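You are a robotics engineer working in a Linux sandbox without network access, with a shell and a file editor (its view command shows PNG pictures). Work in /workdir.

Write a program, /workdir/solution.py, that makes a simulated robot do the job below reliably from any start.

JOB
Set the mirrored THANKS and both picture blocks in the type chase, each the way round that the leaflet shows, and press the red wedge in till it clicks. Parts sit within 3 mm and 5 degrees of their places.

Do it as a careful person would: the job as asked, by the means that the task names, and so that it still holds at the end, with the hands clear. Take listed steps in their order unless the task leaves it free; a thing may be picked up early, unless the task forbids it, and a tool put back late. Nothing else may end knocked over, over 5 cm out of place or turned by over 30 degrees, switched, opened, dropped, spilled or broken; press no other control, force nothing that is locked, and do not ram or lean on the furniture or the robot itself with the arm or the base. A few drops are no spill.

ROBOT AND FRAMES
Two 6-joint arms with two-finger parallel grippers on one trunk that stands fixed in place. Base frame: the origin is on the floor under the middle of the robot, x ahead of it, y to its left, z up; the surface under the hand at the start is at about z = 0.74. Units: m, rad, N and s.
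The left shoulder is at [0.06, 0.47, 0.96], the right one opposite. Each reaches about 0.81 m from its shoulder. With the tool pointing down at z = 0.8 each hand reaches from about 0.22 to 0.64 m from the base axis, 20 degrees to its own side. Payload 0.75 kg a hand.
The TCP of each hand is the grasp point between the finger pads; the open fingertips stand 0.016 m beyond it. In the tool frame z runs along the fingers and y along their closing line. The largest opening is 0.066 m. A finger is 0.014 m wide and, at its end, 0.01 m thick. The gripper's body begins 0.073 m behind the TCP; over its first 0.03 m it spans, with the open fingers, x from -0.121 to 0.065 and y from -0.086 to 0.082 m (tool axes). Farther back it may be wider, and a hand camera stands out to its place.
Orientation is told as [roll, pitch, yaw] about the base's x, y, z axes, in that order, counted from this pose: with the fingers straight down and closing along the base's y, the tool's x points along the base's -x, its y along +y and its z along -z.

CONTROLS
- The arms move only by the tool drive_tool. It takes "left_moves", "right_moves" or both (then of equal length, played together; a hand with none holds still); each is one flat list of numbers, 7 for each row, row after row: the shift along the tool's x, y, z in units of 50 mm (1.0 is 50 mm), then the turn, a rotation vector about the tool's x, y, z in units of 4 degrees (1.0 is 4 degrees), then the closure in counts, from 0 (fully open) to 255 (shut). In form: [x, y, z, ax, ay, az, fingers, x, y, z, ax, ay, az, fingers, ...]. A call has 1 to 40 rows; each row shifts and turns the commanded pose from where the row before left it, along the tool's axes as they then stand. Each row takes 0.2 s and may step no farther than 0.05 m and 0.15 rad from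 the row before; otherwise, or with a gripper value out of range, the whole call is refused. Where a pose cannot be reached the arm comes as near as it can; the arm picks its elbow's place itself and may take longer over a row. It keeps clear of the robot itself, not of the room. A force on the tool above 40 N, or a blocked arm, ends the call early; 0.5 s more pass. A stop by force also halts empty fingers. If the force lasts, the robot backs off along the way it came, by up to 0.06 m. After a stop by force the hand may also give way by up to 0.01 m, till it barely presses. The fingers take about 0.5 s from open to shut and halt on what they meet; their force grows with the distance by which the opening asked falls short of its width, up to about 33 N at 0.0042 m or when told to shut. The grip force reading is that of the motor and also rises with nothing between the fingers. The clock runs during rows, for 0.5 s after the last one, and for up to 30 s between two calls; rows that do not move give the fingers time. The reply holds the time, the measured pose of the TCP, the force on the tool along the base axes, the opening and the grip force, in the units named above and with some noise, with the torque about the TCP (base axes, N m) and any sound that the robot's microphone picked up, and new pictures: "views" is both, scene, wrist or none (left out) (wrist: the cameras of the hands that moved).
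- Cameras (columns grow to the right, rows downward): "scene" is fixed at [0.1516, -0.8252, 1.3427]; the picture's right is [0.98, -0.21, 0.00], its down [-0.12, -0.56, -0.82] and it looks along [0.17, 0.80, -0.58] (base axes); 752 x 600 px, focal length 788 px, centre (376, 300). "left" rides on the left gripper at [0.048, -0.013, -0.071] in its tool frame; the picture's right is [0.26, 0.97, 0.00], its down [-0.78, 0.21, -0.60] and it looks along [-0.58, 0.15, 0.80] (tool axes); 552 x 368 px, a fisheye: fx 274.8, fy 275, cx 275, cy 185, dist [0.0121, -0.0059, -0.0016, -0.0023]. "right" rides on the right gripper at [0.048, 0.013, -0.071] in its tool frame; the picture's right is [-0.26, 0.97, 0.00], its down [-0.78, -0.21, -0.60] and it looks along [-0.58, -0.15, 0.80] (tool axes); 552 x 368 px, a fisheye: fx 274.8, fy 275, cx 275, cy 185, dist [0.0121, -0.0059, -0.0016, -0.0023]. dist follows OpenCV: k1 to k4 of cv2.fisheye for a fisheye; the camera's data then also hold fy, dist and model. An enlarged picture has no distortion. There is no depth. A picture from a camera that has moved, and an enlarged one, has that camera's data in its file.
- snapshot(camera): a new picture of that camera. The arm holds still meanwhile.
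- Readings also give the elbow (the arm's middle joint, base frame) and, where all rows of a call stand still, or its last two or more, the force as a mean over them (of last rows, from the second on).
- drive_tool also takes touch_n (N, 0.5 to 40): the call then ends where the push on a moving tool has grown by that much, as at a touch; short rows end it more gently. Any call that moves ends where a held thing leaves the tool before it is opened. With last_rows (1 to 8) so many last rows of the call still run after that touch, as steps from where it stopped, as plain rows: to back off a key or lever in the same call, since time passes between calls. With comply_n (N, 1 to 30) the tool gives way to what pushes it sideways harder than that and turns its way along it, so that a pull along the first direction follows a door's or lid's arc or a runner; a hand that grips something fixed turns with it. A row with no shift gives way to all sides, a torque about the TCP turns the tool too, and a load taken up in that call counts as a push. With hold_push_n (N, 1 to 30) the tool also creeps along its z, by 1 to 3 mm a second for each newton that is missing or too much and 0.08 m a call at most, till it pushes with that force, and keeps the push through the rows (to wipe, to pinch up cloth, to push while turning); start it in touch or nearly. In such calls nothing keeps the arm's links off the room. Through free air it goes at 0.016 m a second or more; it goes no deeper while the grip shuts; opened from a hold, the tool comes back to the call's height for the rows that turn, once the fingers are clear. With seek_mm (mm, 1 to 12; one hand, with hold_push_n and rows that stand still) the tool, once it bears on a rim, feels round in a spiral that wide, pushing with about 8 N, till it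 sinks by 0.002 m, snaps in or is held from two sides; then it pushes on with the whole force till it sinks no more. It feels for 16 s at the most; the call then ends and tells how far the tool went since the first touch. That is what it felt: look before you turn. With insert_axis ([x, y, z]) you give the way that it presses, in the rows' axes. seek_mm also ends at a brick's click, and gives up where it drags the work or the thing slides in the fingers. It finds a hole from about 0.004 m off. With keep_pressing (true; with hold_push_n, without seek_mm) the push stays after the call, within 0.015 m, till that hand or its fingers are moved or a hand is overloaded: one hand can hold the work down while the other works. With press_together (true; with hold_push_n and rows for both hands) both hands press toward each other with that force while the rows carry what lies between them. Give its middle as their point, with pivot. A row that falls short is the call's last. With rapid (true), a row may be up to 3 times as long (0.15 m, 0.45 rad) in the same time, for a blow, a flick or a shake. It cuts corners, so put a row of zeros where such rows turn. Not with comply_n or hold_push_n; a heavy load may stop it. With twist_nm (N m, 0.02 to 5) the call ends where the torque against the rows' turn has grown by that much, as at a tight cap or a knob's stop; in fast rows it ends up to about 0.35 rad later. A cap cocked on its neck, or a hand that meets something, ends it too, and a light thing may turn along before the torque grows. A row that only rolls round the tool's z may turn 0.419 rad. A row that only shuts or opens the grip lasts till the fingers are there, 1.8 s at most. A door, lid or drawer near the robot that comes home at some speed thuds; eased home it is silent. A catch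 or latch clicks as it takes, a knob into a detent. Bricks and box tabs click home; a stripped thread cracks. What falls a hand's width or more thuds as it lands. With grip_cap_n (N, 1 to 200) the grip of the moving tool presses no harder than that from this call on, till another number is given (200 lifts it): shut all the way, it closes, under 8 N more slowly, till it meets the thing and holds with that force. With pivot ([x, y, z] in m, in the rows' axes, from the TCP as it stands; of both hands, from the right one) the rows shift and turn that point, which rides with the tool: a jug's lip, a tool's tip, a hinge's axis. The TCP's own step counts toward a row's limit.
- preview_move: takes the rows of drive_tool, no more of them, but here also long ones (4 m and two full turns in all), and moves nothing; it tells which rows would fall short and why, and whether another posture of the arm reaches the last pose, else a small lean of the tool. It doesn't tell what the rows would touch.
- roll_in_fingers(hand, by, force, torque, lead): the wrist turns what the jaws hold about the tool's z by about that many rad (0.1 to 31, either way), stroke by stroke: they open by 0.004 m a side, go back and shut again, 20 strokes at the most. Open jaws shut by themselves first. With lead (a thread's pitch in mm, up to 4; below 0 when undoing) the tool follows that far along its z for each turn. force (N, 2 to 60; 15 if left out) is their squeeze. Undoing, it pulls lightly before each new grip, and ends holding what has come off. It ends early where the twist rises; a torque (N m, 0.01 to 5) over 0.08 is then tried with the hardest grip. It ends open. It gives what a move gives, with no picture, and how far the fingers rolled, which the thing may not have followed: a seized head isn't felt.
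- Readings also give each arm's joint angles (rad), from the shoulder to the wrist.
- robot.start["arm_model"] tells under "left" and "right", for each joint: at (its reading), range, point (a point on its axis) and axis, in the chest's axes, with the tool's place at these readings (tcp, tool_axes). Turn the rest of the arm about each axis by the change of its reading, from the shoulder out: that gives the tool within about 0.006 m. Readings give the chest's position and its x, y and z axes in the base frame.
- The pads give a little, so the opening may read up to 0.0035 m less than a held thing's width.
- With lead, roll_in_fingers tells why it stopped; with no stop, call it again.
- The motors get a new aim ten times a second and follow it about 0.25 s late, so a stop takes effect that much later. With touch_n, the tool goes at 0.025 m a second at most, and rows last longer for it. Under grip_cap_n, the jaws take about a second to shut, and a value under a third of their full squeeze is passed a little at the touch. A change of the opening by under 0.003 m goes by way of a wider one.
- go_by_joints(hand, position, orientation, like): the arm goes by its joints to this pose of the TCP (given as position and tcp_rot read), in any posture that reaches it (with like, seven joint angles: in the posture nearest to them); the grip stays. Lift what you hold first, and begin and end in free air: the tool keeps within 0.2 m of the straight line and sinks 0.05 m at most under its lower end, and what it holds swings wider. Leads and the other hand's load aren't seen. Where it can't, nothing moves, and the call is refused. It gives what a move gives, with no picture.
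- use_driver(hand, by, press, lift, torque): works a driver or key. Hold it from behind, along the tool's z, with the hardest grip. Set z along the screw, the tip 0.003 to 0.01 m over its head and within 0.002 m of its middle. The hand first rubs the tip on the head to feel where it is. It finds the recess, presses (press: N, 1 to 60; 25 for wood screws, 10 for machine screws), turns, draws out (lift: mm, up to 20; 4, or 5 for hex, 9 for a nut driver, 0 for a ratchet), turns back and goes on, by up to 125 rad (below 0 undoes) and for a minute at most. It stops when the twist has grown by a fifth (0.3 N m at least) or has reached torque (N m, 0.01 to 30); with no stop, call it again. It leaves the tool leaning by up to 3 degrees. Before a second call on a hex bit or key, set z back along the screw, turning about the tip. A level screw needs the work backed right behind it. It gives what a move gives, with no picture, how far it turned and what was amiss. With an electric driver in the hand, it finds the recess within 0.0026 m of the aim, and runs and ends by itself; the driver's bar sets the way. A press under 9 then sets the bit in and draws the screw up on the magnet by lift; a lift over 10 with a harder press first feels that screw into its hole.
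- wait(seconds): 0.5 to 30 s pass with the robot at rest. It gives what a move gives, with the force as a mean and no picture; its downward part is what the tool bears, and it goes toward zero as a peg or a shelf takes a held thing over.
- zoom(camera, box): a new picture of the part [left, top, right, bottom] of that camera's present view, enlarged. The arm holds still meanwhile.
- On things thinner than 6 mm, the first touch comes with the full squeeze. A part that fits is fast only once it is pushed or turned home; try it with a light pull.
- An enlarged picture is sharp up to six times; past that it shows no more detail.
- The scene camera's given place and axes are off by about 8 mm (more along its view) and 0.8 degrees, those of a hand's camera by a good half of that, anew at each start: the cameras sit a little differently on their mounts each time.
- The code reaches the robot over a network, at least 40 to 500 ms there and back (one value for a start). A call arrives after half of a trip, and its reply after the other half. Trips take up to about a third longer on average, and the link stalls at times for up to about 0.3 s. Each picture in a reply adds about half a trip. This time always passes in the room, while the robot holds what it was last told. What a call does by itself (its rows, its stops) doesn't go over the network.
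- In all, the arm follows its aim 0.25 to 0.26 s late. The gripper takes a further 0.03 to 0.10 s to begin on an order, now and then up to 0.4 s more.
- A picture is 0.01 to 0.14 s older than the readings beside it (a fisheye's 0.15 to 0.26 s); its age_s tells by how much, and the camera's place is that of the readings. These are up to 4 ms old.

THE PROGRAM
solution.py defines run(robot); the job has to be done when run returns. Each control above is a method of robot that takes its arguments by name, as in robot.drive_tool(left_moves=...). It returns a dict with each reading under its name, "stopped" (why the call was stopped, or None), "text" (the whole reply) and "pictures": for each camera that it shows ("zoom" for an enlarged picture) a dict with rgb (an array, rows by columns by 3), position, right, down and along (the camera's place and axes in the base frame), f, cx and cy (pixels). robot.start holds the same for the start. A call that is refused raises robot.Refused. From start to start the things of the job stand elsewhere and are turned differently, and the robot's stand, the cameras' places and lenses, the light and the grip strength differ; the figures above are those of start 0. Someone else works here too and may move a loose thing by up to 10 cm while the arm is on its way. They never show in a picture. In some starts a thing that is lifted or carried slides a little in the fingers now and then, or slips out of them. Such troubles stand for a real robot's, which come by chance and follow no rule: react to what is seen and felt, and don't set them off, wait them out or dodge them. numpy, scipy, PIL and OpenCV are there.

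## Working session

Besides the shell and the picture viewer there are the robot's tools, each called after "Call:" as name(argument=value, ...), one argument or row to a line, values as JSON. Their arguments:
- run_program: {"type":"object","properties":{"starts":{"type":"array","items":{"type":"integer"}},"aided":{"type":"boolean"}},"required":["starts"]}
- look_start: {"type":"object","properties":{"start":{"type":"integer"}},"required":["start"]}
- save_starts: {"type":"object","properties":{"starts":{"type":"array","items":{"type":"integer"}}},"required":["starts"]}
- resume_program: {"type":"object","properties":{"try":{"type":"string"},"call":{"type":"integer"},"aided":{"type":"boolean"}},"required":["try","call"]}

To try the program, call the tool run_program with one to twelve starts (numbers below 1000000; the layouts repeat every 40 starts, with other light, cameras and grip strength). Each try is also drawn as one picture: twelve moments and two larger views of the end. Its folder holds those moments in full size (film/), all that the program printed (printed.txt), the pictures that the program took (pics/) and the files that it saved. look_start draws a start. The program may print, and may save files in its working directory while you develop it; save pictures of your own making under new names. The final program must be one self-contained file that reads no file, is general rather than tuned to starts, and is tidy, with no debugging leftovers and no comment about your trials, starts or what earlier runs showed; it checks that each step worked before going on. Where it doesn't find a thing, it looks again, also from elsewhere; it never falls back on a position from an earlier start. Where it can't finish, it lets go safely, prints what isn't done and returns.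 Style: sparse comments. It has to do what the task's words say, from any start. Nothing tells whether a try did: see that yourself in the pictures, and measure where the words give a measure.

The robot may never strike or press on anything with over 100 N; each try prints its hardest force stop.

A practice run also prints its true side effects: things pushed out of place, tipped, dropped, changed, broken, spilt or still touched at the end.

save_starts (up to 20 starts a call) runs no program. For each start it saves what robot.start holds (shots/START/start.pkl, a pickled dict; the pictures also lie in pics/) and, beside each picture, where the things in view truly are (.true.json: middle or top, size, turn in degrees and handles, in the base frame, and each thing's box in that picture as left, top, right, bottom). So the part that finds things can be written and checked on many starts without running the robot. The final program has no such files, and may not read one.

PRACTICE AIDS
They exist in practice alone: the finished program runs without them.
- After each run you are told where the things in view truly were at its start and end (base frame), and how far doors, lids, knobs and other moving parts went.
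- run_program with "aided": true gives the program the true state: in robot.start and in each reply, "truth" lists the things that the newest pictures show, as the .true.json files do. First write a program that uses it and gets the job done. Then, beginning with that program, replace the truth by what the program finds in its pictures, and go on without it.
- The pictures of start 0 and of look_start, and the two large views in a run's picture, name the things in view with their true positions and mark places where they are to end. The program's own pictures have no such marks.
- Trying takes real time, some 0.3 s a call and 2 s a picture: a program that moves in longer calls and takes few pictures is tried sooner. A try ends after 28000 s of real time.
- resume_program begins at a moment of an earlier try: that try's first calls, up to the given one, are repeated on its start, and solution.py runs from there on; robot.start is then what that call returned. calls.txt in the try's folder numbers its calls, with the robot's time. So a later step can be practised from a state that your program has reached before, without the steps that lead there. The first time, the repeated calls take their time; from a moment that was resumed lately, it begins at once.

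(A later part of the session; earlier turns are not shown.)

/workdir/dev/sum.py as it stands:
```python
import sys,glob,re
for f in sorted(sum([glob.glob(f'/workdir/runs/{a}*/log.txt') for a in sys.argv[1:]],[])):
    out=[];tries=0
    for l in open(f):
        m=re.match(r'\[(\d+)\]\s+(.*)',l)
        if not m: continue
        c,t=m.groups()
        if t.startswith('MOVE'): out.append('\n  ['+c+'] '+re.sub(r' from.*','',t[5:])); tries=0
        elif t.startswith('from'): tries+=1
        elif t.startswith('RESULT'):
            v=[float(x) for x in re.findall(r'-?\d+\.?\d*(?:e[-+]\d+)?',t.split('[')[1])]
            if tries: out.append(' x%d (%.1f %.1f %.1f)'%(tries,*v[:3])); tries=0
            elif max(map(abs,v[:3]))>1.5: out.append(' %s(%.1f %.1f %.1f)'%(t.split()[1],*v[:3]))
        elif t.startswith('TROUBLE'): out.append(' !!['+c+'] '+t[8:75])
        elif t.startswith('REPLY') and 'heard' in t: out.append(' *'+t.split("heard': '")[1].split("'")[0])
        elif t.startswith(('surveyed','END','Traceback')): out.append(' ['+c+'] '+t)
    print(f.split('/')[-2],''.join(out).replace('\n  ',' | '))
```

```bash
cd /workdir; python dev/sum.py 025
```

```text
025_start0  [59] surveyed, missing [] cpu 84 | [59] S 0.0 r q2 t10 x2 (-0.1 -0.3 0.4) | [90] K 0.0 r q2 t10 x1 (0.2 -0.5 0.6) | [113] N 1.5 l q0 t18 ->310,-85 | [132] N 0.0 r q0 t10 x1 (0.8 0.5 1.8) | [156] A 0.0 r q2 t10 x1 (0.1 -0.4 0.7) | [180] H 0.6 r q0 t10 x1 (-0.0 -0.2 0.5) | [205] T 0.0 r q2 t10 x1 (1.9 0.7 0.6) !![231] the T does not sit in its place | [231] T 0.2 r q2 t10 x2 (1.9 -0.6 1.0) | [260] fern 0.7 r q0 t26 x2 (-0.2 0.1 1.1) | [286] daisy 0.2 r q2 t10 x2 (0.7 -0.1 1.1) N(0.3 0.5 1.9) T(1.9 -1.3 -0.1) !![314] the T does not sit in its place | [314] T 0.5 r q2 t10 x2 (2.4 -0.3 0.7) !![344] the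 T does not sit in its place | [344] T 0.1 r q2 t10 x1 (1.9 -0.6 0.9) !![369] the T does not sit in its place | [369] T 0.1 r q2 t10 x2 (2.0 -0.5 0.6) !![398] the T does not sit in its place | [398] T 0.1 r q2 t10 x1 (1.4 -0.5 -0.2) fern(-0.1 0.3 1.6) daisy(0.2 0.2 1.7) N(0.4 0.2 2.0) A(0.3 2.5 0.3) !![423] the A does not sit in its place | [423] A 0.5 r q2 t10 !![433] the A does not sit in the fingers as expected !![436] the A does not sit in the fingers as expected !![439] the A does not sit in the fingers as expected | [450] A 0.0 r q2 t10 x2 (1.5 -0.8 1.6) H(2.1 -0.2 0.5) !![479] the H does not sit in its place | [479] H 0.3 r q2 t10 | [481] H 6.4 r q0 t0 !![488] the right hand was stopped: stopped in row 7 (right hand): the held !![500] drive_tool was refused: row 18 steps farther than a row can; nothin !![518] drive_tool was refused: row 20 steps farther than a row can; nothin !![572] not in sight: H !![620] not in sight: H !![682] not in sight: H !![749] not in sight: H !![799] not in sight: H !![875] not in sight: H !![929] not in sight: H !![984] not in sight: H !![1040] not in sight: H !![1098] not in sight: H !![1168] not in sight: H !![1223] not in sight: H [1225] END cpu 334
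025_start1  [59] surveyed, missing [] cpu 74 | [59] chase 3.0 r q0 t18 ->534,-127 | [71] S 2.5 l q0 t33 ->415,-85 | [91] S 0.3 r q0 t18 x1 (0.3 0.0 1.9) | [121] K 1.0 r q0 t0 x1 (0.3 -0.7 0.9) | [144] N 0.1 r q0 t10 x1 (0.4 -0.8 0.2) | [176] A 0.1 r q2 t0 x1 (-0.3 -0.7 0.6) | [206] H 0.0 r q0 t10 | [208] H 0.0 r q0 t10 x1 (0.4 -0.8 0.5) | [232] T 1.4 l q2 t18 ->415,-15 | [251] T 0.0 r q0 t10 x2 (0.1 -0.4 0.8) | [281] fern 5.5 l q2 t33 skew ->415,-50 | [301] fern 1.3 r q0 t33 x1 (0.5 0.5 1.3) | [325] daisy 1.7 r q3 t10 ->485,-295 | [341] daisy 0.3 r q0 t18 x1 (-0.6 0.8 1.2) S(-0.0 -0.2 1.5) | [370] wedge 0.3 r q0 t18 !![372] the wedge is not where it was S(-0.5 -0.6 1.6) fern(0.2 -0.2 2.1) | [378] wedge 2.2 r q0 t26 skew !![390] the wedge does not sit in the fingers as expected x1 (0.2 -0.1 0.9) | [403] wedge 0.0 r q0 t10 *snap x1 (0.6 -0.0 0.8) !![434] the K does not sit in its place | [434] K 0.3 r q0 t18 x4 (0.8 -0.5 1.3) H(1.6 1.0 -1.0) !![480] the T does not sit in its place | [480] T 0.7 r q2 t10 x1 (0.7 -0.6 0.5) H(1.7 0.2 -0.5) [515] END cpu 158
025_start11  [61] surveyed, missing [] cpu 67 | [61] S 0.1 l q0 t18 x1 (0.6 -0.5 -0.5) | [90] K 0.9 r q2 t18 x1 (1.3 -0.9 4.2) !![121] the K does not sit in its place | [121] K 0.0 l q0 t10 x1 (0.2 0.5 1.1) | [148] N 1.4 r q3 t18 ->310,-50 | [166] N 0.0 l q0 t10 x1 (0.2 0.1 1.9) | [194] A 0.0 l q2 t10 x1 (-0.2 -0.3 -0.4) | [216] H 1.4 l q2 t26 x1 (0.1 -0.1 1.2) | [239] T 0.6 l q0 t0 x1 (0.4 0.5 1.3) | [269] fern 0.0 l q0 t10 x1 (-0.7 -0.6 1.3) | [294] daisy 1.3 r q1 t10 ->310,-50 | [312] daisy 0.0 l q2 t10 x1 (-0.4 -0.3 1.5) S(-0.2 -1.6 0.0) K(-0.5 0.1 1.5) N(0.3 0.2 2.0) fern(-0.4 -0.9 1.5) daisy(-0.6 -0.3 1.8) | [339] wedge 4.0 r q3 t18 ->310,-50 x1 (-0.2 -1.8 -0.3) N(-0.8 0.2 1.8) daisy(-0.6 0.0 1.8) | [358] wedge 0.0 l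 q0 t10 *snap x3 (0.2 -0.3 2.2) S(-0.2 -1.9 -0.3) N(0.0 -0.1 1.7) fern(-0.3 -0.8 1.6) daisy(-0.5 -0.5 1.7) wedge(-0.2 0.7 2.0) [408] END cpu 126
025_start12  [64] surveyed, missing [] cpu 113 | [64] S 0.0 r q2 t10 x1 (0.1 -0.6 0.7) | [89] K 0.0 r q2 t10 x1 (-0.3 0.3 1.2) | [115] N 1.4 l q0 t10 ->345,20 | [132] N 0.0 r q2 t10 x2 (0.2 0.8 0.0) | [164] A 0.0 r q2 t10 x1 (-0.7 -0.1 -0.0) | [189] H 1.6 l q0 t33 !![193] the H is not where it was !![197] no hand can bring the H to its place !![197] no hand can bring the H to its place !![197] no hand can bring the H to its place !![197] no hand can bring the H to its place !![197] no hand can bring the H to its place !![197] no hand can bring the H to its place !![197] no hand can bring the H to its place !![197] no hand can bring the H to its place !![197] no hand can bring the H to its place !![197] no hand can bring the H to its place !![197] no hand can bring the H to its place !![197] no hand can bring the H to its place !![197] no hand can bring the H to its place !![197] no hand can bring the H to its place !![197] no hand can bring the H to its place !![197] no hand can bring the H to its place !![197] no hand can bring the H to its place !![197] no hand can bring the H to its place !![197] no hand can bring the H to its place !![197] no hand can bring the H to its place !![197] no hand can bring the H to its place !![197] no hand can bring the H to its place !![197] no hand can bring the H to its place !![197] no hand can bring the H to its place [200] END cpu 160
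025_start21  [59] surveyed, missing [] cpu 74 | [59] S 0.0 l q2 t10 x1 (0.2 0.1 2.3) !![86] the S does not sit in its place | [86] S 0.0 r q0 t10 x1 (-0.3 -0.3 0.7) | [115] K 0.0 r q2 t0 x1 (-0.5 -0.1 0.6) | [138] N 0.0 r q0 t10 x1 (1.7 -0.2 1.6) | [163] A 0.0 r q2 t10 x1 (-0.4 0.7 0.8) | [187] H 1.3 l q0 t10 ->275,20 | [204] H 0.0 r q0 t10 x1 (0.2 0.1 0.5) | [230] T 0.0 r q0 t10 x1 (-0.5 0.4 3.0) !![252] the T does not sit in its place | [252] T 0.0 r q0 t10 !![262] the T does not sit in the fingers as expected !![266] the T does not sit in the fingers as expected !![270] the T does not sit in the fingers as expected !![274] the T does not sit in the fingers as expected !![278] the T does not sit in the fingers as expected | [288] T 0.0 r q2 t10 x1 (0.6 0.7 0.6) | [316] fern 1.4 l q0 t0 ->275,20 | [336] fern 0.1 r q0 t10 x2 (-0.5 0.7 1.4) | [364] daisy 0.1 r q0 t0 x1 (-0.8 0.6 1.9) H(1.5 2.9 1.0) !![390] the H does not sit in its place | [390] H 0.1 r q2 t10 | [392] H 6.1 r q2 t10 !![394] the H is not where it was !![435] not in sight: H !![480] not in sight: H !![533] not in sight: H !![588] not in sight: H !![637] not in sight: H !![697] drive_tool was refused: row 1 steps farther than a row can; nothing !![702] drive_tool was refused: row 1 steps farther than a row can; nothing !![710] drive_tool was refused: row 21 steps farther than a row can; nothin !![789] not in sight: H !![841] not in sight: H !![888] not in sight: H !![951] not in sight: H !![999] not in sight: H !![1054] not in sight: H !![1123] not in sight: H !![1167] not in sight: H [1169] END cpu 338
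025_start3  [61] surveyed, missing [] cpu 90 | [61] S 0.3 l q2 t-12 x1 (1.1 0.2 1.2) | [85] K 1.3 r q0 t10 ->380,-15 | [105] K 0.0 l q2 t10 x1 (0.5 0.3 -0.1) | [130] N 0.0 l q2 t10 x1 (0.7 -0.5 0.2) | [156] A 1.4 r q3 t10 ->380,-15 | [175] A 0.0 l q2 t10 x1 (-0.1 -0.8 -0.3) | [202] H 0.0 l q2 t10 x1 (0.5 -0.8 -0.3) | [228] T 1.1 l q2 t0 x2 (1.6 -0.5 0.9) | [257] fern 0.0 l q2 t10 x2 (0.4 0.5 1.4) | [282] daisy 3.2 r q2 t-25 ->380,-15 | [300] daisy 0.6 l q2 t26 x1 (0.4 0.7 1.7) S(0.1 0.1 1.7) fern(0.5 0.2 1.8) daisy(0.1 -0.2 2.0) | [325] wedge 0.1 l q2 t10 *snap x2 (0.9 -0.1 1.6) S(0.3 0.1 2.0) fern(0.6 0.2 2.0) daisy(0.1 -0.3 2.2) !![358] the daisy does not sit in its place | [358] daisy 1.0 l q2 t26 !![360] the daisy is not where it was !![418] not in sight: daisy !![479] not in sight: daisy !![569] not in sight: daisy !![658] not in sight: daisy !![730] not in sight: daisy !![815] not in sight: daisy !![865] not in sight: daisy !![915] drive_tool was refused: row 7 steps farther than a row can; nothing !![1001] not in sight: daisy !![1086] not in sight: daisy !![1145] not in sight: daisy !![1159] drive_tool was refused: row 15 steps farther than a row can; nothin !![1209] not in sight: daisy !![1260] not in sight: daisy !![1348] not in sight: daisy !![1396] not in sight: daisy !![1452] not in sight: daisy !![1503] not in sight: daisy !![1560] not in sight: daisy !![1624] not in sight: daisy !![1718] not in sight: daisy !![1781] not in sight: daisy !![1872] not in sight: daisy [1874] END cpu 507
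```

```bash
cd /workdir; ls; ls dev dev/src; wc -l dev/src/*; cat dev/build.sh dev/resume.sh dev/ed.py; cat dev/src/a_*
```

```text
__pycache__
dev
pics
runs
shots
solution.py
start0
v
dev:
build.sh
cal1.pkl
cal1.py
cal2.py
common.py
ed.py
geo1.py
geo2.py
glyph1.py
glyph2.py
hand1.py
harness.py
lag.py
lag2.py
lay.py
lay2.py
lib.py
log.py
polys.pkl
pose0.pkl
poses.pkl
rect.pkl
resume.sh
show1.py
show2.py
show3.py
show4.py
show5.py
src
src_old1
src_old2
sum.py
survey.py
sv.py
t1.py
t10.py
t11.py
t12.py
t13.py
t14.py
t15.py
t16.py
t17.py
t18.py
t2.pkl
t2.py
t3.py
t4.py
t5.py
t6.py
t7.py
t8.py
t9.py
trk.py
x1.py
x2.py
x3.py

dev/src:
a_geometry.py
b_vision.py
c_arm.py
d_room.py
e_looking.py
f_planning.py
g_job.py
  206 dev/src/a_geometry.py
  202 dev/src/b_vision.py
  217 dev/src/c_arm.py
  115 dev/src/d_room.py
  186 dev/src/e_looking.py
  151 dev/src/f_planning.py
  321 dev/src/g_job.py
 1398 total
#!/bin/bash
# usage: build.sh [extra files appended]
cd /workdir; cat dev/src/*.py "$@" > solution.py; python -m py_compile solution.py && wc -l solution.py
#!/bin/bash
# usage: resume.sh runs/NNN_startS/s/CALL.pkl [extras]
cd /workdir; f=$1; shift
python -c "
import base64,zlib;print('RESUME=',base64.b64encode(zlib.compress(open('$f','rb').read())))" > /tmp/resume_state.py
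dev/build.sh dev/log.py /tmp/resume_state.py "$@"
def sub(f,a,b):
    f='/workdir/dev/src/'+[n for n in sorted(__import__('os').listdir('/workdir/dev/src')) if n.startswith(f)][0] if len(f)==1 else f
    s=open(f).read(); assert s.count(a)==1,(f,a[:80],s.count(a)); open(f,'w').write(s.replace(a,b))
"""Sets the mirrored THANKS, the two picture blocks and the red wedge in the type chase.

Lengths are in mm, angles in rad, poses are 4 x 4 matrices. The frame of a part or of the
chase has its origin in the middle of the underside; a part is the right way round when its
axes are those of the chase.
"""
import itertools
import re
from collections import Counter, namedtuple

import cv2
import numpy as np
from numpy.linalg import inv, norm
from scipy.ndimage import distance_transform_edt, gaussian_filter, map_coordinates
from scipy.optimize import least_squares
from scipy.signal import fftconvolve
from scipy.spatial import ConvexHull
from scipy.spatial.transform import Rotation

DEG = np.pi / 180
TABLE_Z = 740.0
TIP = 16.0
CHASE_SIZE = (175.0, 115.9, 15.0)
FLOOR_Z = 6.0
POCKETS = {'row': (-71.4, 71.45, -41.5, -10.35), 'fern': (-71.4, 9.48, 10.4, 43.6),
           'daisy': (20.27, 71.45, 10.4, 43.6)}
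LETTERS = 'SKNAHT'
WOOD_Z, GLYPH_Z = 20.3, 23.0
SIZES = {'S': (20.5, 30, WOOD_Z), 'K': (22.5, 30, WOOD_Z), 'N': (21.8, 30, WOOD_Z),
         'A': (24.0, 30, WOOD_Z), 'H': (21.2, 30, WOOD_Z), 'T': (19.8, 30, WOOD_Z),
         'fern': (80.0, 32, WOOD_Z), 'daisy': (50.0, 32, WOOD_Z), 'wedge': (12.0, 30, 20.7)}
WEDGE_FOOT, WEDGE_KNEE = 5.0, 7.4

# Outlines of the raised faces, x,y in 0.1 mm; a semicolon begins a hole.
GLYPHS = {
    'S': '-20,125 -39,119 -64,103 -75,86 -82,69 -82,49 -29,49 -21,68 -9,76 5,76 20,70 25,60 22,47 '
         '13,41 -52,22 -74,3 -85,-23 -88,-49 -84,-70 -76,-91 -51,-116 -12,-126 38,-121 68,-104 '
         '85,-74 88,-39 33,-39 30,-59 22,-66 11,-70 -16,-67 -25,-62 -28,-53 -21,-42 -3,-34 '
         '38,-24 57,-14 75,4 86,38 84,72 67,103 36,122 13,125',
    'K': '-95,125 -33,21 -97,-125 -30,-125 9,-35 40,-68 40,-125 97,-125 97,125 40,125 40,23 -24,125',
    'N': '-94,125 -94,-125 -40,-125 39,-3 39,-125 94,-125 94,125 40,125 -39,3 -39,125',
    'A': '36,125 -36,125 -105,-125 -43,-125 -33,-90 34,-90 43,-125 105,-125; 1,52 21,-35 -20,-35',
    'H': '-91,125 -91,-125 -33,-125 -33,-30 33,-30 33,-125 91,-125 91,125 33,125 33,34 -33,34 -33,125',
    'T': '-84,125 -84,63 -27,63 -27,-125 27,-125 27,63 84,63 84,125',
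    'fern': '-375,-36 -348,-83 -323,-108 -301,-100 -287,-62 -261,-109 -228,-145 -206,-107 -201,-76 '
            '-164,-129 -147,-123 -133,-83 -106,-117 -91,-123 -67,-77 -34,-112 -8,-65 24,-100 52,-59 '
            '80,-80 102,-44 134,-70 160,-38 187,-51 208,-27 233,-37 253,-20 274,-26 294,-11 '
            '314,-19 376,5 329,27 311,22 296,38 271,30 253,49 227,38 207,63 179,47 161,75 140,66 '
            '129,49 107,89 80,78 68,111 57,122 35,107 17,81 3,123 -7,134 -28,117 -51,77 -64,112 '
            '-78,123 -101,108 -109,86 -118,120 -142,146 -182,81 -194,124 -214,142 -234,118 '
            '-257,70 -290,105 -308,98 -340,47 -345,2',
    'daisy': '219,28 186,42 199,66 197,82 178,84 142,71 140,109 126,130 105,116 84,133 64,102 '
             '43,108 35,98 35,72 43,46 -4,49 -39,31 -56,15 -45,2 -107,6 -60,36 -26,84 -16,109 '
             '-55,101 -90,83 -126,43 -140,12 -217,23 -220,14 -112,-9 16,-16 -6,-40 -16,-67 -1,-75 '
             '29,-73 23,-113 35,-134 64,-112 82,-122 97,-109 118,-123 138,-86 174,-100 181,-79 '
             '173,-52 210,-36 193,-7 214,13'}

TABLE, GREEN, STEEL, WOOD = (100, 132, 170), (62, 88, 76), (205, 200, 195), (215, 178, 122)
METAL, RED, BLACK = (92, 92, 88), (195, 62, 52), (42, 42, 43)


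class Trouble(Exception):
    """A step went wrong, and the scene has to be looked at anew."""


# ---------------------------------------------------------------- poses

def shift(x=0.0, y=0.0, z=0.0):
    steps = np.stack(np.broadcast_arrays(x, y, z), -1)
    pose = np.zeros(steps.shape[:-1] + (4, 4)) + np.eye(4)
    pose[..., :3, 3] = steps
    return pose


def turn(x=0.0, y=0.0, z=0.0):
    vectors = np.stack(np.broadcast_arrays(x, y, z), -1)
    pose = np.zeros(vectors.shape[:-1] + (4, 4)) + np.eye(4)
    pose[..., :3, :3] = Rotation.from_rotvec(vectors.reshape(-1, 3)).as_matrix().reshape(vectors.shape + (3,))
    return pose


def nudge(step):
    return shift(*step[:3]) @ turn(*step[3:])


def offset(pose):
    return np.r_[pose[:3, 3], Rotation.from_matrix(pose[:3, :3]).as_rotvec()]


def blend(first, second, share):
    return first @ nudge(offset(inv(first) @ second) * share)


def flat(x, y, yaw=0.0):
    return shift(x, y, TABLE_Z) @ turn(z=yaw)


def yaw_of(pose):
    return np.arctan2(pose[1, 0] - pose[0, 1], pose[0, 0] + pose[1, 1])


def levelled(pose):
    return flat(pose[0, 3], pose[1, 3], yaw_of(pose))


def apply(pose, points):
    if np.ndim(points) == 1:
        return apply(pose, [points])[..., 0, :]
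    return np.asarray(points, float) @ np.swapaxes(pose[..., :3, :3], -1, -2) + pose[..., None, :3, 3]


def unit(vectors):
    return vectors / (norm(vectors, axis=-1, keepdims=True) + 1e-12)


def box(x0, x1, y0, y1, z0, z1):
    return np.array(list(itertools.product((x0, x1), (y0, y1), (z0, z1))), float)


def grid(xs, ys, z):
    return np.stack(np.broadcast_arrays(xs[:, None], ys, z), -1)


DOWN = turn(y=np.pi)


# ---------------------------------------------------------------- shapes

class Shape:
    """Coloured convex solids, perhaps with a raised glyph, and points along all their edges."""

    def __init__(self, solids, glyph=None, spacing=1.5, lowest=-np.inf):
        self.solids, self.glyph, edges = [], None, []
        for corners, colour in solids:
            hull = ConvexHull(corners)
            self.solids.append((np.unique(hull.equations.round(5), axis=0), np.array(colour, float)))
            for i, j in itertools.combinations(range(len(hull.simplices)), 2):
                shared = sorted(set(hull.simplices[i]) & set(hull.simplices[j]))
                if len(shared) == 2 and hull.equations[i, :3] @ hull.equations[j, :3] < 0.99:
                    edges.append(corners[shared])
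        if glyph:
            rings = [np.array([p.split(',') for p in ring.split()], np.int32) for ring in glyph.split(';')]
            self.glyph = np.zeros((400, 900), np.uint8)
            cv2.fillPoly(self.glyph, [ring + (450, 200) for ring in rings], 1)
            for ring, z in itertools.product(rings, (WOOD_Z, GLYPH_Z)):
                ring = np.c_[ring / 10, np.full(len(ring), z)]
                edges += list(zip(ring, np.roll(ring, 1, axis=0)))
        points, tangents = [], []
        for a, b in edges:
            count = max(1, int(norm(b - a) / spacing))
            points += [a + (b - a) * (k + 0.5) / count for k in range(count)]
            tangents += [unit(b - a)] * count
        keep = np.array(points)[:, 2] > lowest
        self.points, self.tangents = np.array(points)[keep], np.array(tangents)[keep]
        self.corners = np.concatenate([corners for corners, _ in solids])
        self.bounds = self.corners.min(0), self.corners.max(0) + (0, 0, bool(glyph) * (GLYPH_Z - WOOD_Z))

    def cast(self, eye, rays, up):
        """Distance and colour at which rays from the eye meet the shape."""
        depth, colours = np.full(len(rays), np.inf), np.zeros((len(rays), 3))
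        for planes, colour in self.solids:
            slope = rays @ planes[:, :3].T + 1e-12
            reach = -(planes[:, :3] @ eye + planes[:, 3]) / slope
            entries = np.where(slope < 0, reach, -np.inf)
            entry = entries.max(1)
            hit = (entry > 0) & (entry < depth) & (entry < np.where(slope > 0, reach, np.inf).min(1))
            light = np.where(planes[:, :3] @ up > 0.6, 1.0, 0.5)
            depth[hit], colours[hit] = entry[hit], light[entries[hit].argmax(1), None] * colour
        if self.glyph is not None:
            for z in np.linspace(GLYPH_Z, WOOD_Z + 0.02, 6):
                reach = (z - eye[2]) / (rays[:, 2] + 1e-12)
                cell = np.clip((eye[:2] + reach[:, None] * rays[:, :2]) * 10 + (450.5, 200.5), 0, (899, 399))
                hit = self.glyph[cell[:, 1].astype(int), cell[:, 0].astype(int)] > 0
                hit &= (reach > 0) & (reach < depth)
                depth[hit], colours[hit] = reach[hit], np.multiply(METAL, 1.0 if z == GLYPH_Z else 0.6)
        return depth, colours


def part_shape(name):
    x, y, z = np.multiply(SIZES[name], (0.5, 0.5, 1))
    if name == 'wedge':
        foot = box(-WEDGE_FOOT / 2, WEDGE_FOOT / 2, -y, y, 0, 0)[::2]
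        return Shape([(np.r_[box(-x, x, -y, y, WEDGE_KNEE, z), foot], RED)], spacing=0.8)
    return Shape([(box(-x, x, -y, y, 0, z), WOOD)], GLYPHS[name])


def chase_shape():
    x, y, z = np.multiply(CHASE_SIZE, (0.5, 0.5, 1))
    row, fern, daisy = POCKETS.values()
    bars = [(-x, x, -y, row[2]), (-x, x, row[3], fern[2]), (-x, x, fern[3], y),
            (-x, row[0], -y, y), (row[1], x, -y, y), (fern[1], daisy[0], row[3], y)]
    solids = [(box(*bar, 0 if k != 1 else 1, z), GREEN) for k, bar in enumerate(bars)]
    solids += [(box(*pocket, FLOOR_Z - 0.1, FLOOR_Z), STEEL) for pocket in POCKETS.values()]
    return Shape(solids, spacing=3.0)


def finger_corners(side, opening):
    """One finger's end in the tool's frame."""
    return np.array([(x, side * (opening / 2 + y), TIP - s) for s in (0, 75)
                     for x in (5 + 0.19 * s, -5 - 0.376 * s) for y in (0.106 * s, 1.7 + 0.457 * s)])


SHAPES = {name: part_shape(name) for name in SIZES}
SHAPES['chase'] = chase_shape()
SHAPES['tips'] = Shape([(finger_corners(side, 66.1), BLACK) for side in (1, -1)], spacing=0.7, lowest=TIP - 22)
SHAPES.update({side: Shape([(finger_corners(side, 0), BLACK)], spacing=20) for side in (1, -1)})
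```

```bash
cd /workdir; cat dev/src/b_*
```

```text
# ---------------------------------------------------------------- seeing

def features(rgb):
    """Warmth, redness and a little brightness: what tells the materials apart in sun and shade."""
    r, g, b = np.moveaxis(np.asarray(rgb, np.float32), -1, 0)
    total = r + g + b + 90
    return np.stack([(r - b) / total, 0.6 * (r + b - 2 * g) / total, 0.13 * np.log(total)], -1)


def render(scene, eye, rays):
    """Distance and colour along rays into a scene, which maps the names of shapes to poses."""
    depth, colours = np.full(len(rays), np.inf), np.tile(np.array(TABLE, float), (len(rays), 1))
    for name, pose in scene.items():
        near, seen = SHAPES[name].cast(apply(inv(pose), eye), rays @ pose[:3, :3], pose[2, :3])
        hit = near < depth
        depth[hit], colours[hit] = near[hit], seen[hit]
    return depth, colours


def correlation(images, patterns):
    """Normalised correlation of each image with its pattern at every place, channel by channel."""
    patterns = patterns - patterns.mean((1, 2), keepdims=True)
    rows, columns = patterns.shape[1:3]
    mean, square = (np.array([cv2.blur(one, (columns, rows), anchor=(0, 0))[:1 - rows, :1 - columns] for one in values])
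                    for values in (images, images * images))
    spread = ((square - mean * mean).sum(-1, keepdims=True) + 2e-4) * rows * columns
    own = (patterns ** 2).sum((1, 2, 3), keepdims=True) + 1e-9
    return fftconvolve(images, patterns[:, ::-1, ::-1], 'valid', axes=(1, 2)) / np.sqrt(spread * own)


ALL_YAWS = np.arange(36) * 10 * DEG
LOOSE = (15, 15, 25, 0.1, 0.1, 0.1)
Fit = namedtuple('Fit', 'pose score count')


class View:
    """An enlarged picture, with the pose of its camera and the arm and joint angles that it was taken with."""

    def __init__(self, picture, camera, arm=None, q=None):
        self.rgb, self.focal = picture['rgb'], picture['f']
        self.centre = np.array([picture['cx'], picture['cy']]) - 0.35
        self.features = features(cv2.GaussianBlur(self.rgb.astype(np.float32), (0, 0), 0.9))
        self.camera, self.arm, self.q = camera, arm, q

    @property
    def eye(self):
        return self.camera[:3, 3]

    @property
    def middle(self):
        return self.on_plane([np.divide(self.rgb.shape[1::-1], 2)], 0)[0, :2]

    def pixels(self, points):
        local = apply(inv(self.camera), points)
        return self.focal * local[..., :2] / np.maximum(local[..., 2:], 1e-6) + self.centre

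    def rays(self, pixels):
        local = np.c_[(pixels - self.centre) / self.focal, np.ones(len(pixels))]
        return unit(local) @ self.camera[:3, :3].T

    def inside(self, pixels):
        return ((pixels > 1) & (pixels < np.subtract(self.rgb.shape[1::-1], 2))).all(-1)

    def sample(self, pixels):
        where = [pixels[..., 1], pixels[..., 0]]
        return np.stack([map_coordinates(self.features[..., k], where, order=1, mode='nearest')
                         for k in range(3)], -1)

    def on_plane(self, pixels, height):
        rays = self.rays(np.asarray(pixels))
        return self.eye + rays * ((TABLE_Z + height - self.eye[2]) / np.minimum(rays[:, 2:], -0.01))

    def warp(self, image, corner, step, shape):
        """An image of this view, laid out on a plane: rows along the corner's x, columns along its y."""
        lens = np.array([[self.focal, 0, self.centre[0]], [0, self.focal, self.centre[1]], [0, 0, 1]])
        plane = lens @ (inv(self.camera) @ corner)[:3, [1, 0, 3]] * (step, step, 1)
        return cv2.warpPerspective(image, plane, tuple(shape[::-1]), flags=cv2.INTER_LINEAR | cv2.WARP_INVERSE_MAP)

    def blue(self):
        """The pixels that show the table top, less small patches such as those printed on a leaflet."""
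        coldest = self.features[..., 0] <= np.percentile(self.features[..., 0], 10)
        usual = np.median(self.features[coldest], axis=0)
        warmth, redness, light = np.moveaxis(self.features - usual, -1, 0)
        mask = (warmth < max(0.045, -usual[0] / 2)) & (abs(redness) < 0.03) & (light > -0.09) & (usual[0] < -0.02)
        _, labels, stats, _ = cv2.connectedComponentsWithStats(cv2.erode(mask.astype(np.uint8), None))
        side = 50 * self.focal / (self.eye[2] - TABLE_Z)
        return cv2.dilate(((labels > 0) & (stats[labels, cv2.CC_STAT_AREA] > side ** 2)).astype(np.uint8), None)

    def silhouettes(self, things, margin):
        mask = np.zeros(self.rgb.shape[:2], np.uint8)
        for name, pose in things.items():
            corners = SHAPES[name].corners
            pixels = self.pixels(apply(pose, corners + margin * np.sign(corners - corners.mean(0))))
            if abs(pixels).max() < 5000:
                cv2.fillConvexPoly(mask, cv2.convexHull(pixels.astype(np.int32)), 1)
        return mask

    def search(self, name, centre, radius, yaws=ALL_YAWS, stance=np.eye(4), scene=None):
        """Matches a shape's expected look near a place, and gives (score, pose) for each yaw, best first."""
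        corners = apply(stance, SHAPES[name].corners)
        step = 2.5 if name == 'chase' else 0.8
        half, reach = (abs(corners[:, :2]).max(0) / step).astype(int) + 4, int(radius / step)
        top, frames = corners[:, 2].max() + 1, flat(*centre, yaws)
        cells = grid(*(np.arange(-n, n + 1) * step for n in half), top)
        image = cv2.GaussianBlur(self.features, (0, 0), 0.3 * step * self.focal / norm(self.eye - (*centre, TABLE_Z)))
        image -= np.median(image[::8, ::8], (0, 1))
        seen = np.array([self.warp(image, corner, step, 2 * (half + reach) + 1)
                         for corner in frames @ shift(*-(half + reach) * step, top)])
        wanted = np.array([render({**(scene or {}), name: frame @ stance}, self.eye, unit(points - self.eye))[1]
                           for frame, points in zip(frames, apply(frames, cells.reshape(-1, 3)))])
        wanted = gaussian_filter(features(wanted).reshape(-1, *cells.shape), (0, 0.9, 0.9, 0))
        scores = np.maximum(correlation(seen, wanted).sum(-1), 0)
        if name in GLYPHS and stance[2, 2] > 0.5:
            # The glyph counts in any colours, since glare can turn it white.
            face = np.s_[:, 5:-5, 5:-5]
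            scores = np.sqrt(scores * norm(correlation(seen[face], wanted[face][..., :1]), axis=-1))
        scores = scores.reshape(len(frames), -1)
        poses = frames @ shift(*(np.array(np.divmod(scores.argmax(1), 2 * reach + 1)) - reach) * step) @ stance
        return sorted(zip(scores.max(1), poses), key=lambda found: -found[0])

    def identify(self, names, centre, radius, yaws=ALL_YAWS, scene=None):
        """The likeliest things near a place, each as (quality, name, pose), best first."""
        around = self.sample(self.pixels(grid(*(c + np.linspace(-radius, radius, 15) for c in centre), TABLE_Z + 20)))
        names = [name for name in names if name != 'wedge' or around[..., 1].max() > 0.06]
        matches = [(score, name, pose) for name in names
                   for score, pose in self.search(name, centre, radius, yaws, scene=scene)[:6]]
        found = []
        for score, name, pose in sorted(matches, key=lambda match: -match[0]):
            if len(found) < 5 and score > 0.4 and not any(
                    name == other and abs(yaw_of(inv(pose) @ tried)) < 0.4 for _, other, tried in found):
                size = 3 if name == 'chase' else 1
                fit = self.fit(name, pose, (4 * size, 4 * size, 3 * size ** 2, *[0.008 * size ** 2] * 2, 0.1), scene, 2 * size)
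                found.append((score * fit.score, name, fit.pose))
        return sorted(found, key=lambda entry: -entry[0])

    def outline(self, name, pose, scene):
        """The shape's edge points that should show, their normals in the picture and the step in colour."""
        shape, scene = SHAPES[name], {**scene, name: pose}
        local, points = shape.points, apply(pose, shape.points)
        pixels = self.pixels(points)
        along = unit(self.pixels(points + 0.1 * shape.tangents @ pose[:3, :3].T) - pixels)
        distance = norm(points - self.eye, axis=1)
        keep = self.inside(pixels) & (render(scene, self.eye, unit(points - self.eye))[0] > distance - 0.4)
        local, pixels, normals = local[keep], pixels[keep], along[keep] @ [[0, 1], [-1, 0]]
        scale = self.focal / np.median(distance)
        far = max(0.6 * scale, 2.0)
        probes = pixels + np.array([-far, -0.15 * scale, 0.15 * scale, far])[:, None, None] * normals
        seen = features(render(scene, self.eye, self.rays(probes.reshape(-1, 2)))[1]).reshape(4, -1, 3)
        steps = seen[2] - seen[1]
        size = norm(steps, axis=1)
        clean = np.maximum(norm(seen[0] - seen[1], axis=1), norm(seen[3] - seen[2], axis=1)) < 0.6 * size
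        keep = clean & (size > 0.055)
        return local[keep], normals[keep], steps[keep], scale

    def profiles(self, pixels, normals, steps, reach):
        """How much of the expected step shows at each half pixel across the edges."""
        places = np.arange(-np.ceil(reach) - 1.5, np.ceil(reach) + 1.6, 0.5)
        seen = self.sample(pixels[:, None] + places[:, None] * normals[:, None])
        level = np.einsum('ijk,ik->ij', seen, steps) / (steps ** 2).sum(1, keepdims=True)
        return places[3:-3], level[:, 6:] - level[:, :-6]

    def fit(self, name, guess, slack, scene=None, reach=3.0, anchor=None):
        """Fits a shape to the picture's edges; slack is the doubt about the anchor, in its own axes."""
        pose, scene = guess, scene or {}
        anchor = guess if anchor is None else anchor
        ranges = [r for r in (reach, reach / 2, reach / 4) if r > 0.7] + [0.7, 0.5]
        for stage, span in enumerate(ranges):
            local, normals, steps, scale = self.outline(name, pose, scene)
            if len(local) < 12:
                return Fit(guess, 0.0, 0)
            span = max(span * scale, 2.0)
            pixels = self.pixels(apply(pose, local))
            places, strength = self.profiles(pixels, normals, steps, span)
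            rows, expected = np.arange(len(local)), np.zeros(len(local))
            if stage == 0:
                grid = np.linspace(-span, span, 31)
                moves = np.clip(np.array(list(itertools.product(grid, grid))) @ normals.T, -span, span)
                votes = np.clip(strength, 0, 0.5)[rows, np.rint((moves - places[0]) * 2).astype(int)].sum(1)
                expected = moves[votes.argmax()]
            near = np.exp(-((places - expected[:, None]) / (span * (0.5 if stage == 0 else 1.2))) ** 2)
            best = np.clip((strength * near).argmax(1), 1, len(places) - 2)
            before, peak, after = (strength[rows, best + k] for k in (-1, 0, 1))
            found = places[best] + np.clip(0.25 * (after - before) / np.maximum(2 * peak - before - after, 1e-3), -1, 1)
            edges = pixels + found[:, None] * normals
            trust = np.clip(peak / 0.4 - 0.2, 0, 1) / (0.6 * scale) ** 2
            # Blur moves every edge toward its dark side; by how much is fitted along with the pose.
            bloom = np.clip(self.sample(edges + 2 * normals)[:, 2] - self.sample(edges - 2 * normals)[:, 2], -0.2, 0.2) / 0.2
            miss = expected - found
            for _ in range(4):
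                weights = trust / (1 + (miss / max(0.2 * span, 0.5)) ** 2) ** 2
                now = self.pixels(apply(pose, local))
                slopes = np.array([((self.pixels(apply(pose @ nudge(step), local)) - now) * normals).sum(1) / 1e-4
                                   for step in np.eye(6) * 1e-4] + [bloom])
                miss = ((now - edges) * normals).sum(1)
                prior = 1 / np.square([*slack, 1.0])
                step = -np.linalg.solve(slopes * weights @ slopes.T + np.diag(prior),
                                        slopes @ (weights * miss) + prior * np.r_[offset(inv(anchor) @ pose), 0])
                pose, miss = pose @ nudge(step[:6]), miss + step @ slopes
        good = np.clip(peak / 0.25, 0, 1) * np.exp(-(miss / max(0.3 * scale, 1.0)) ** 2)
        return Fit(pose, good.mean(), len(local))
```

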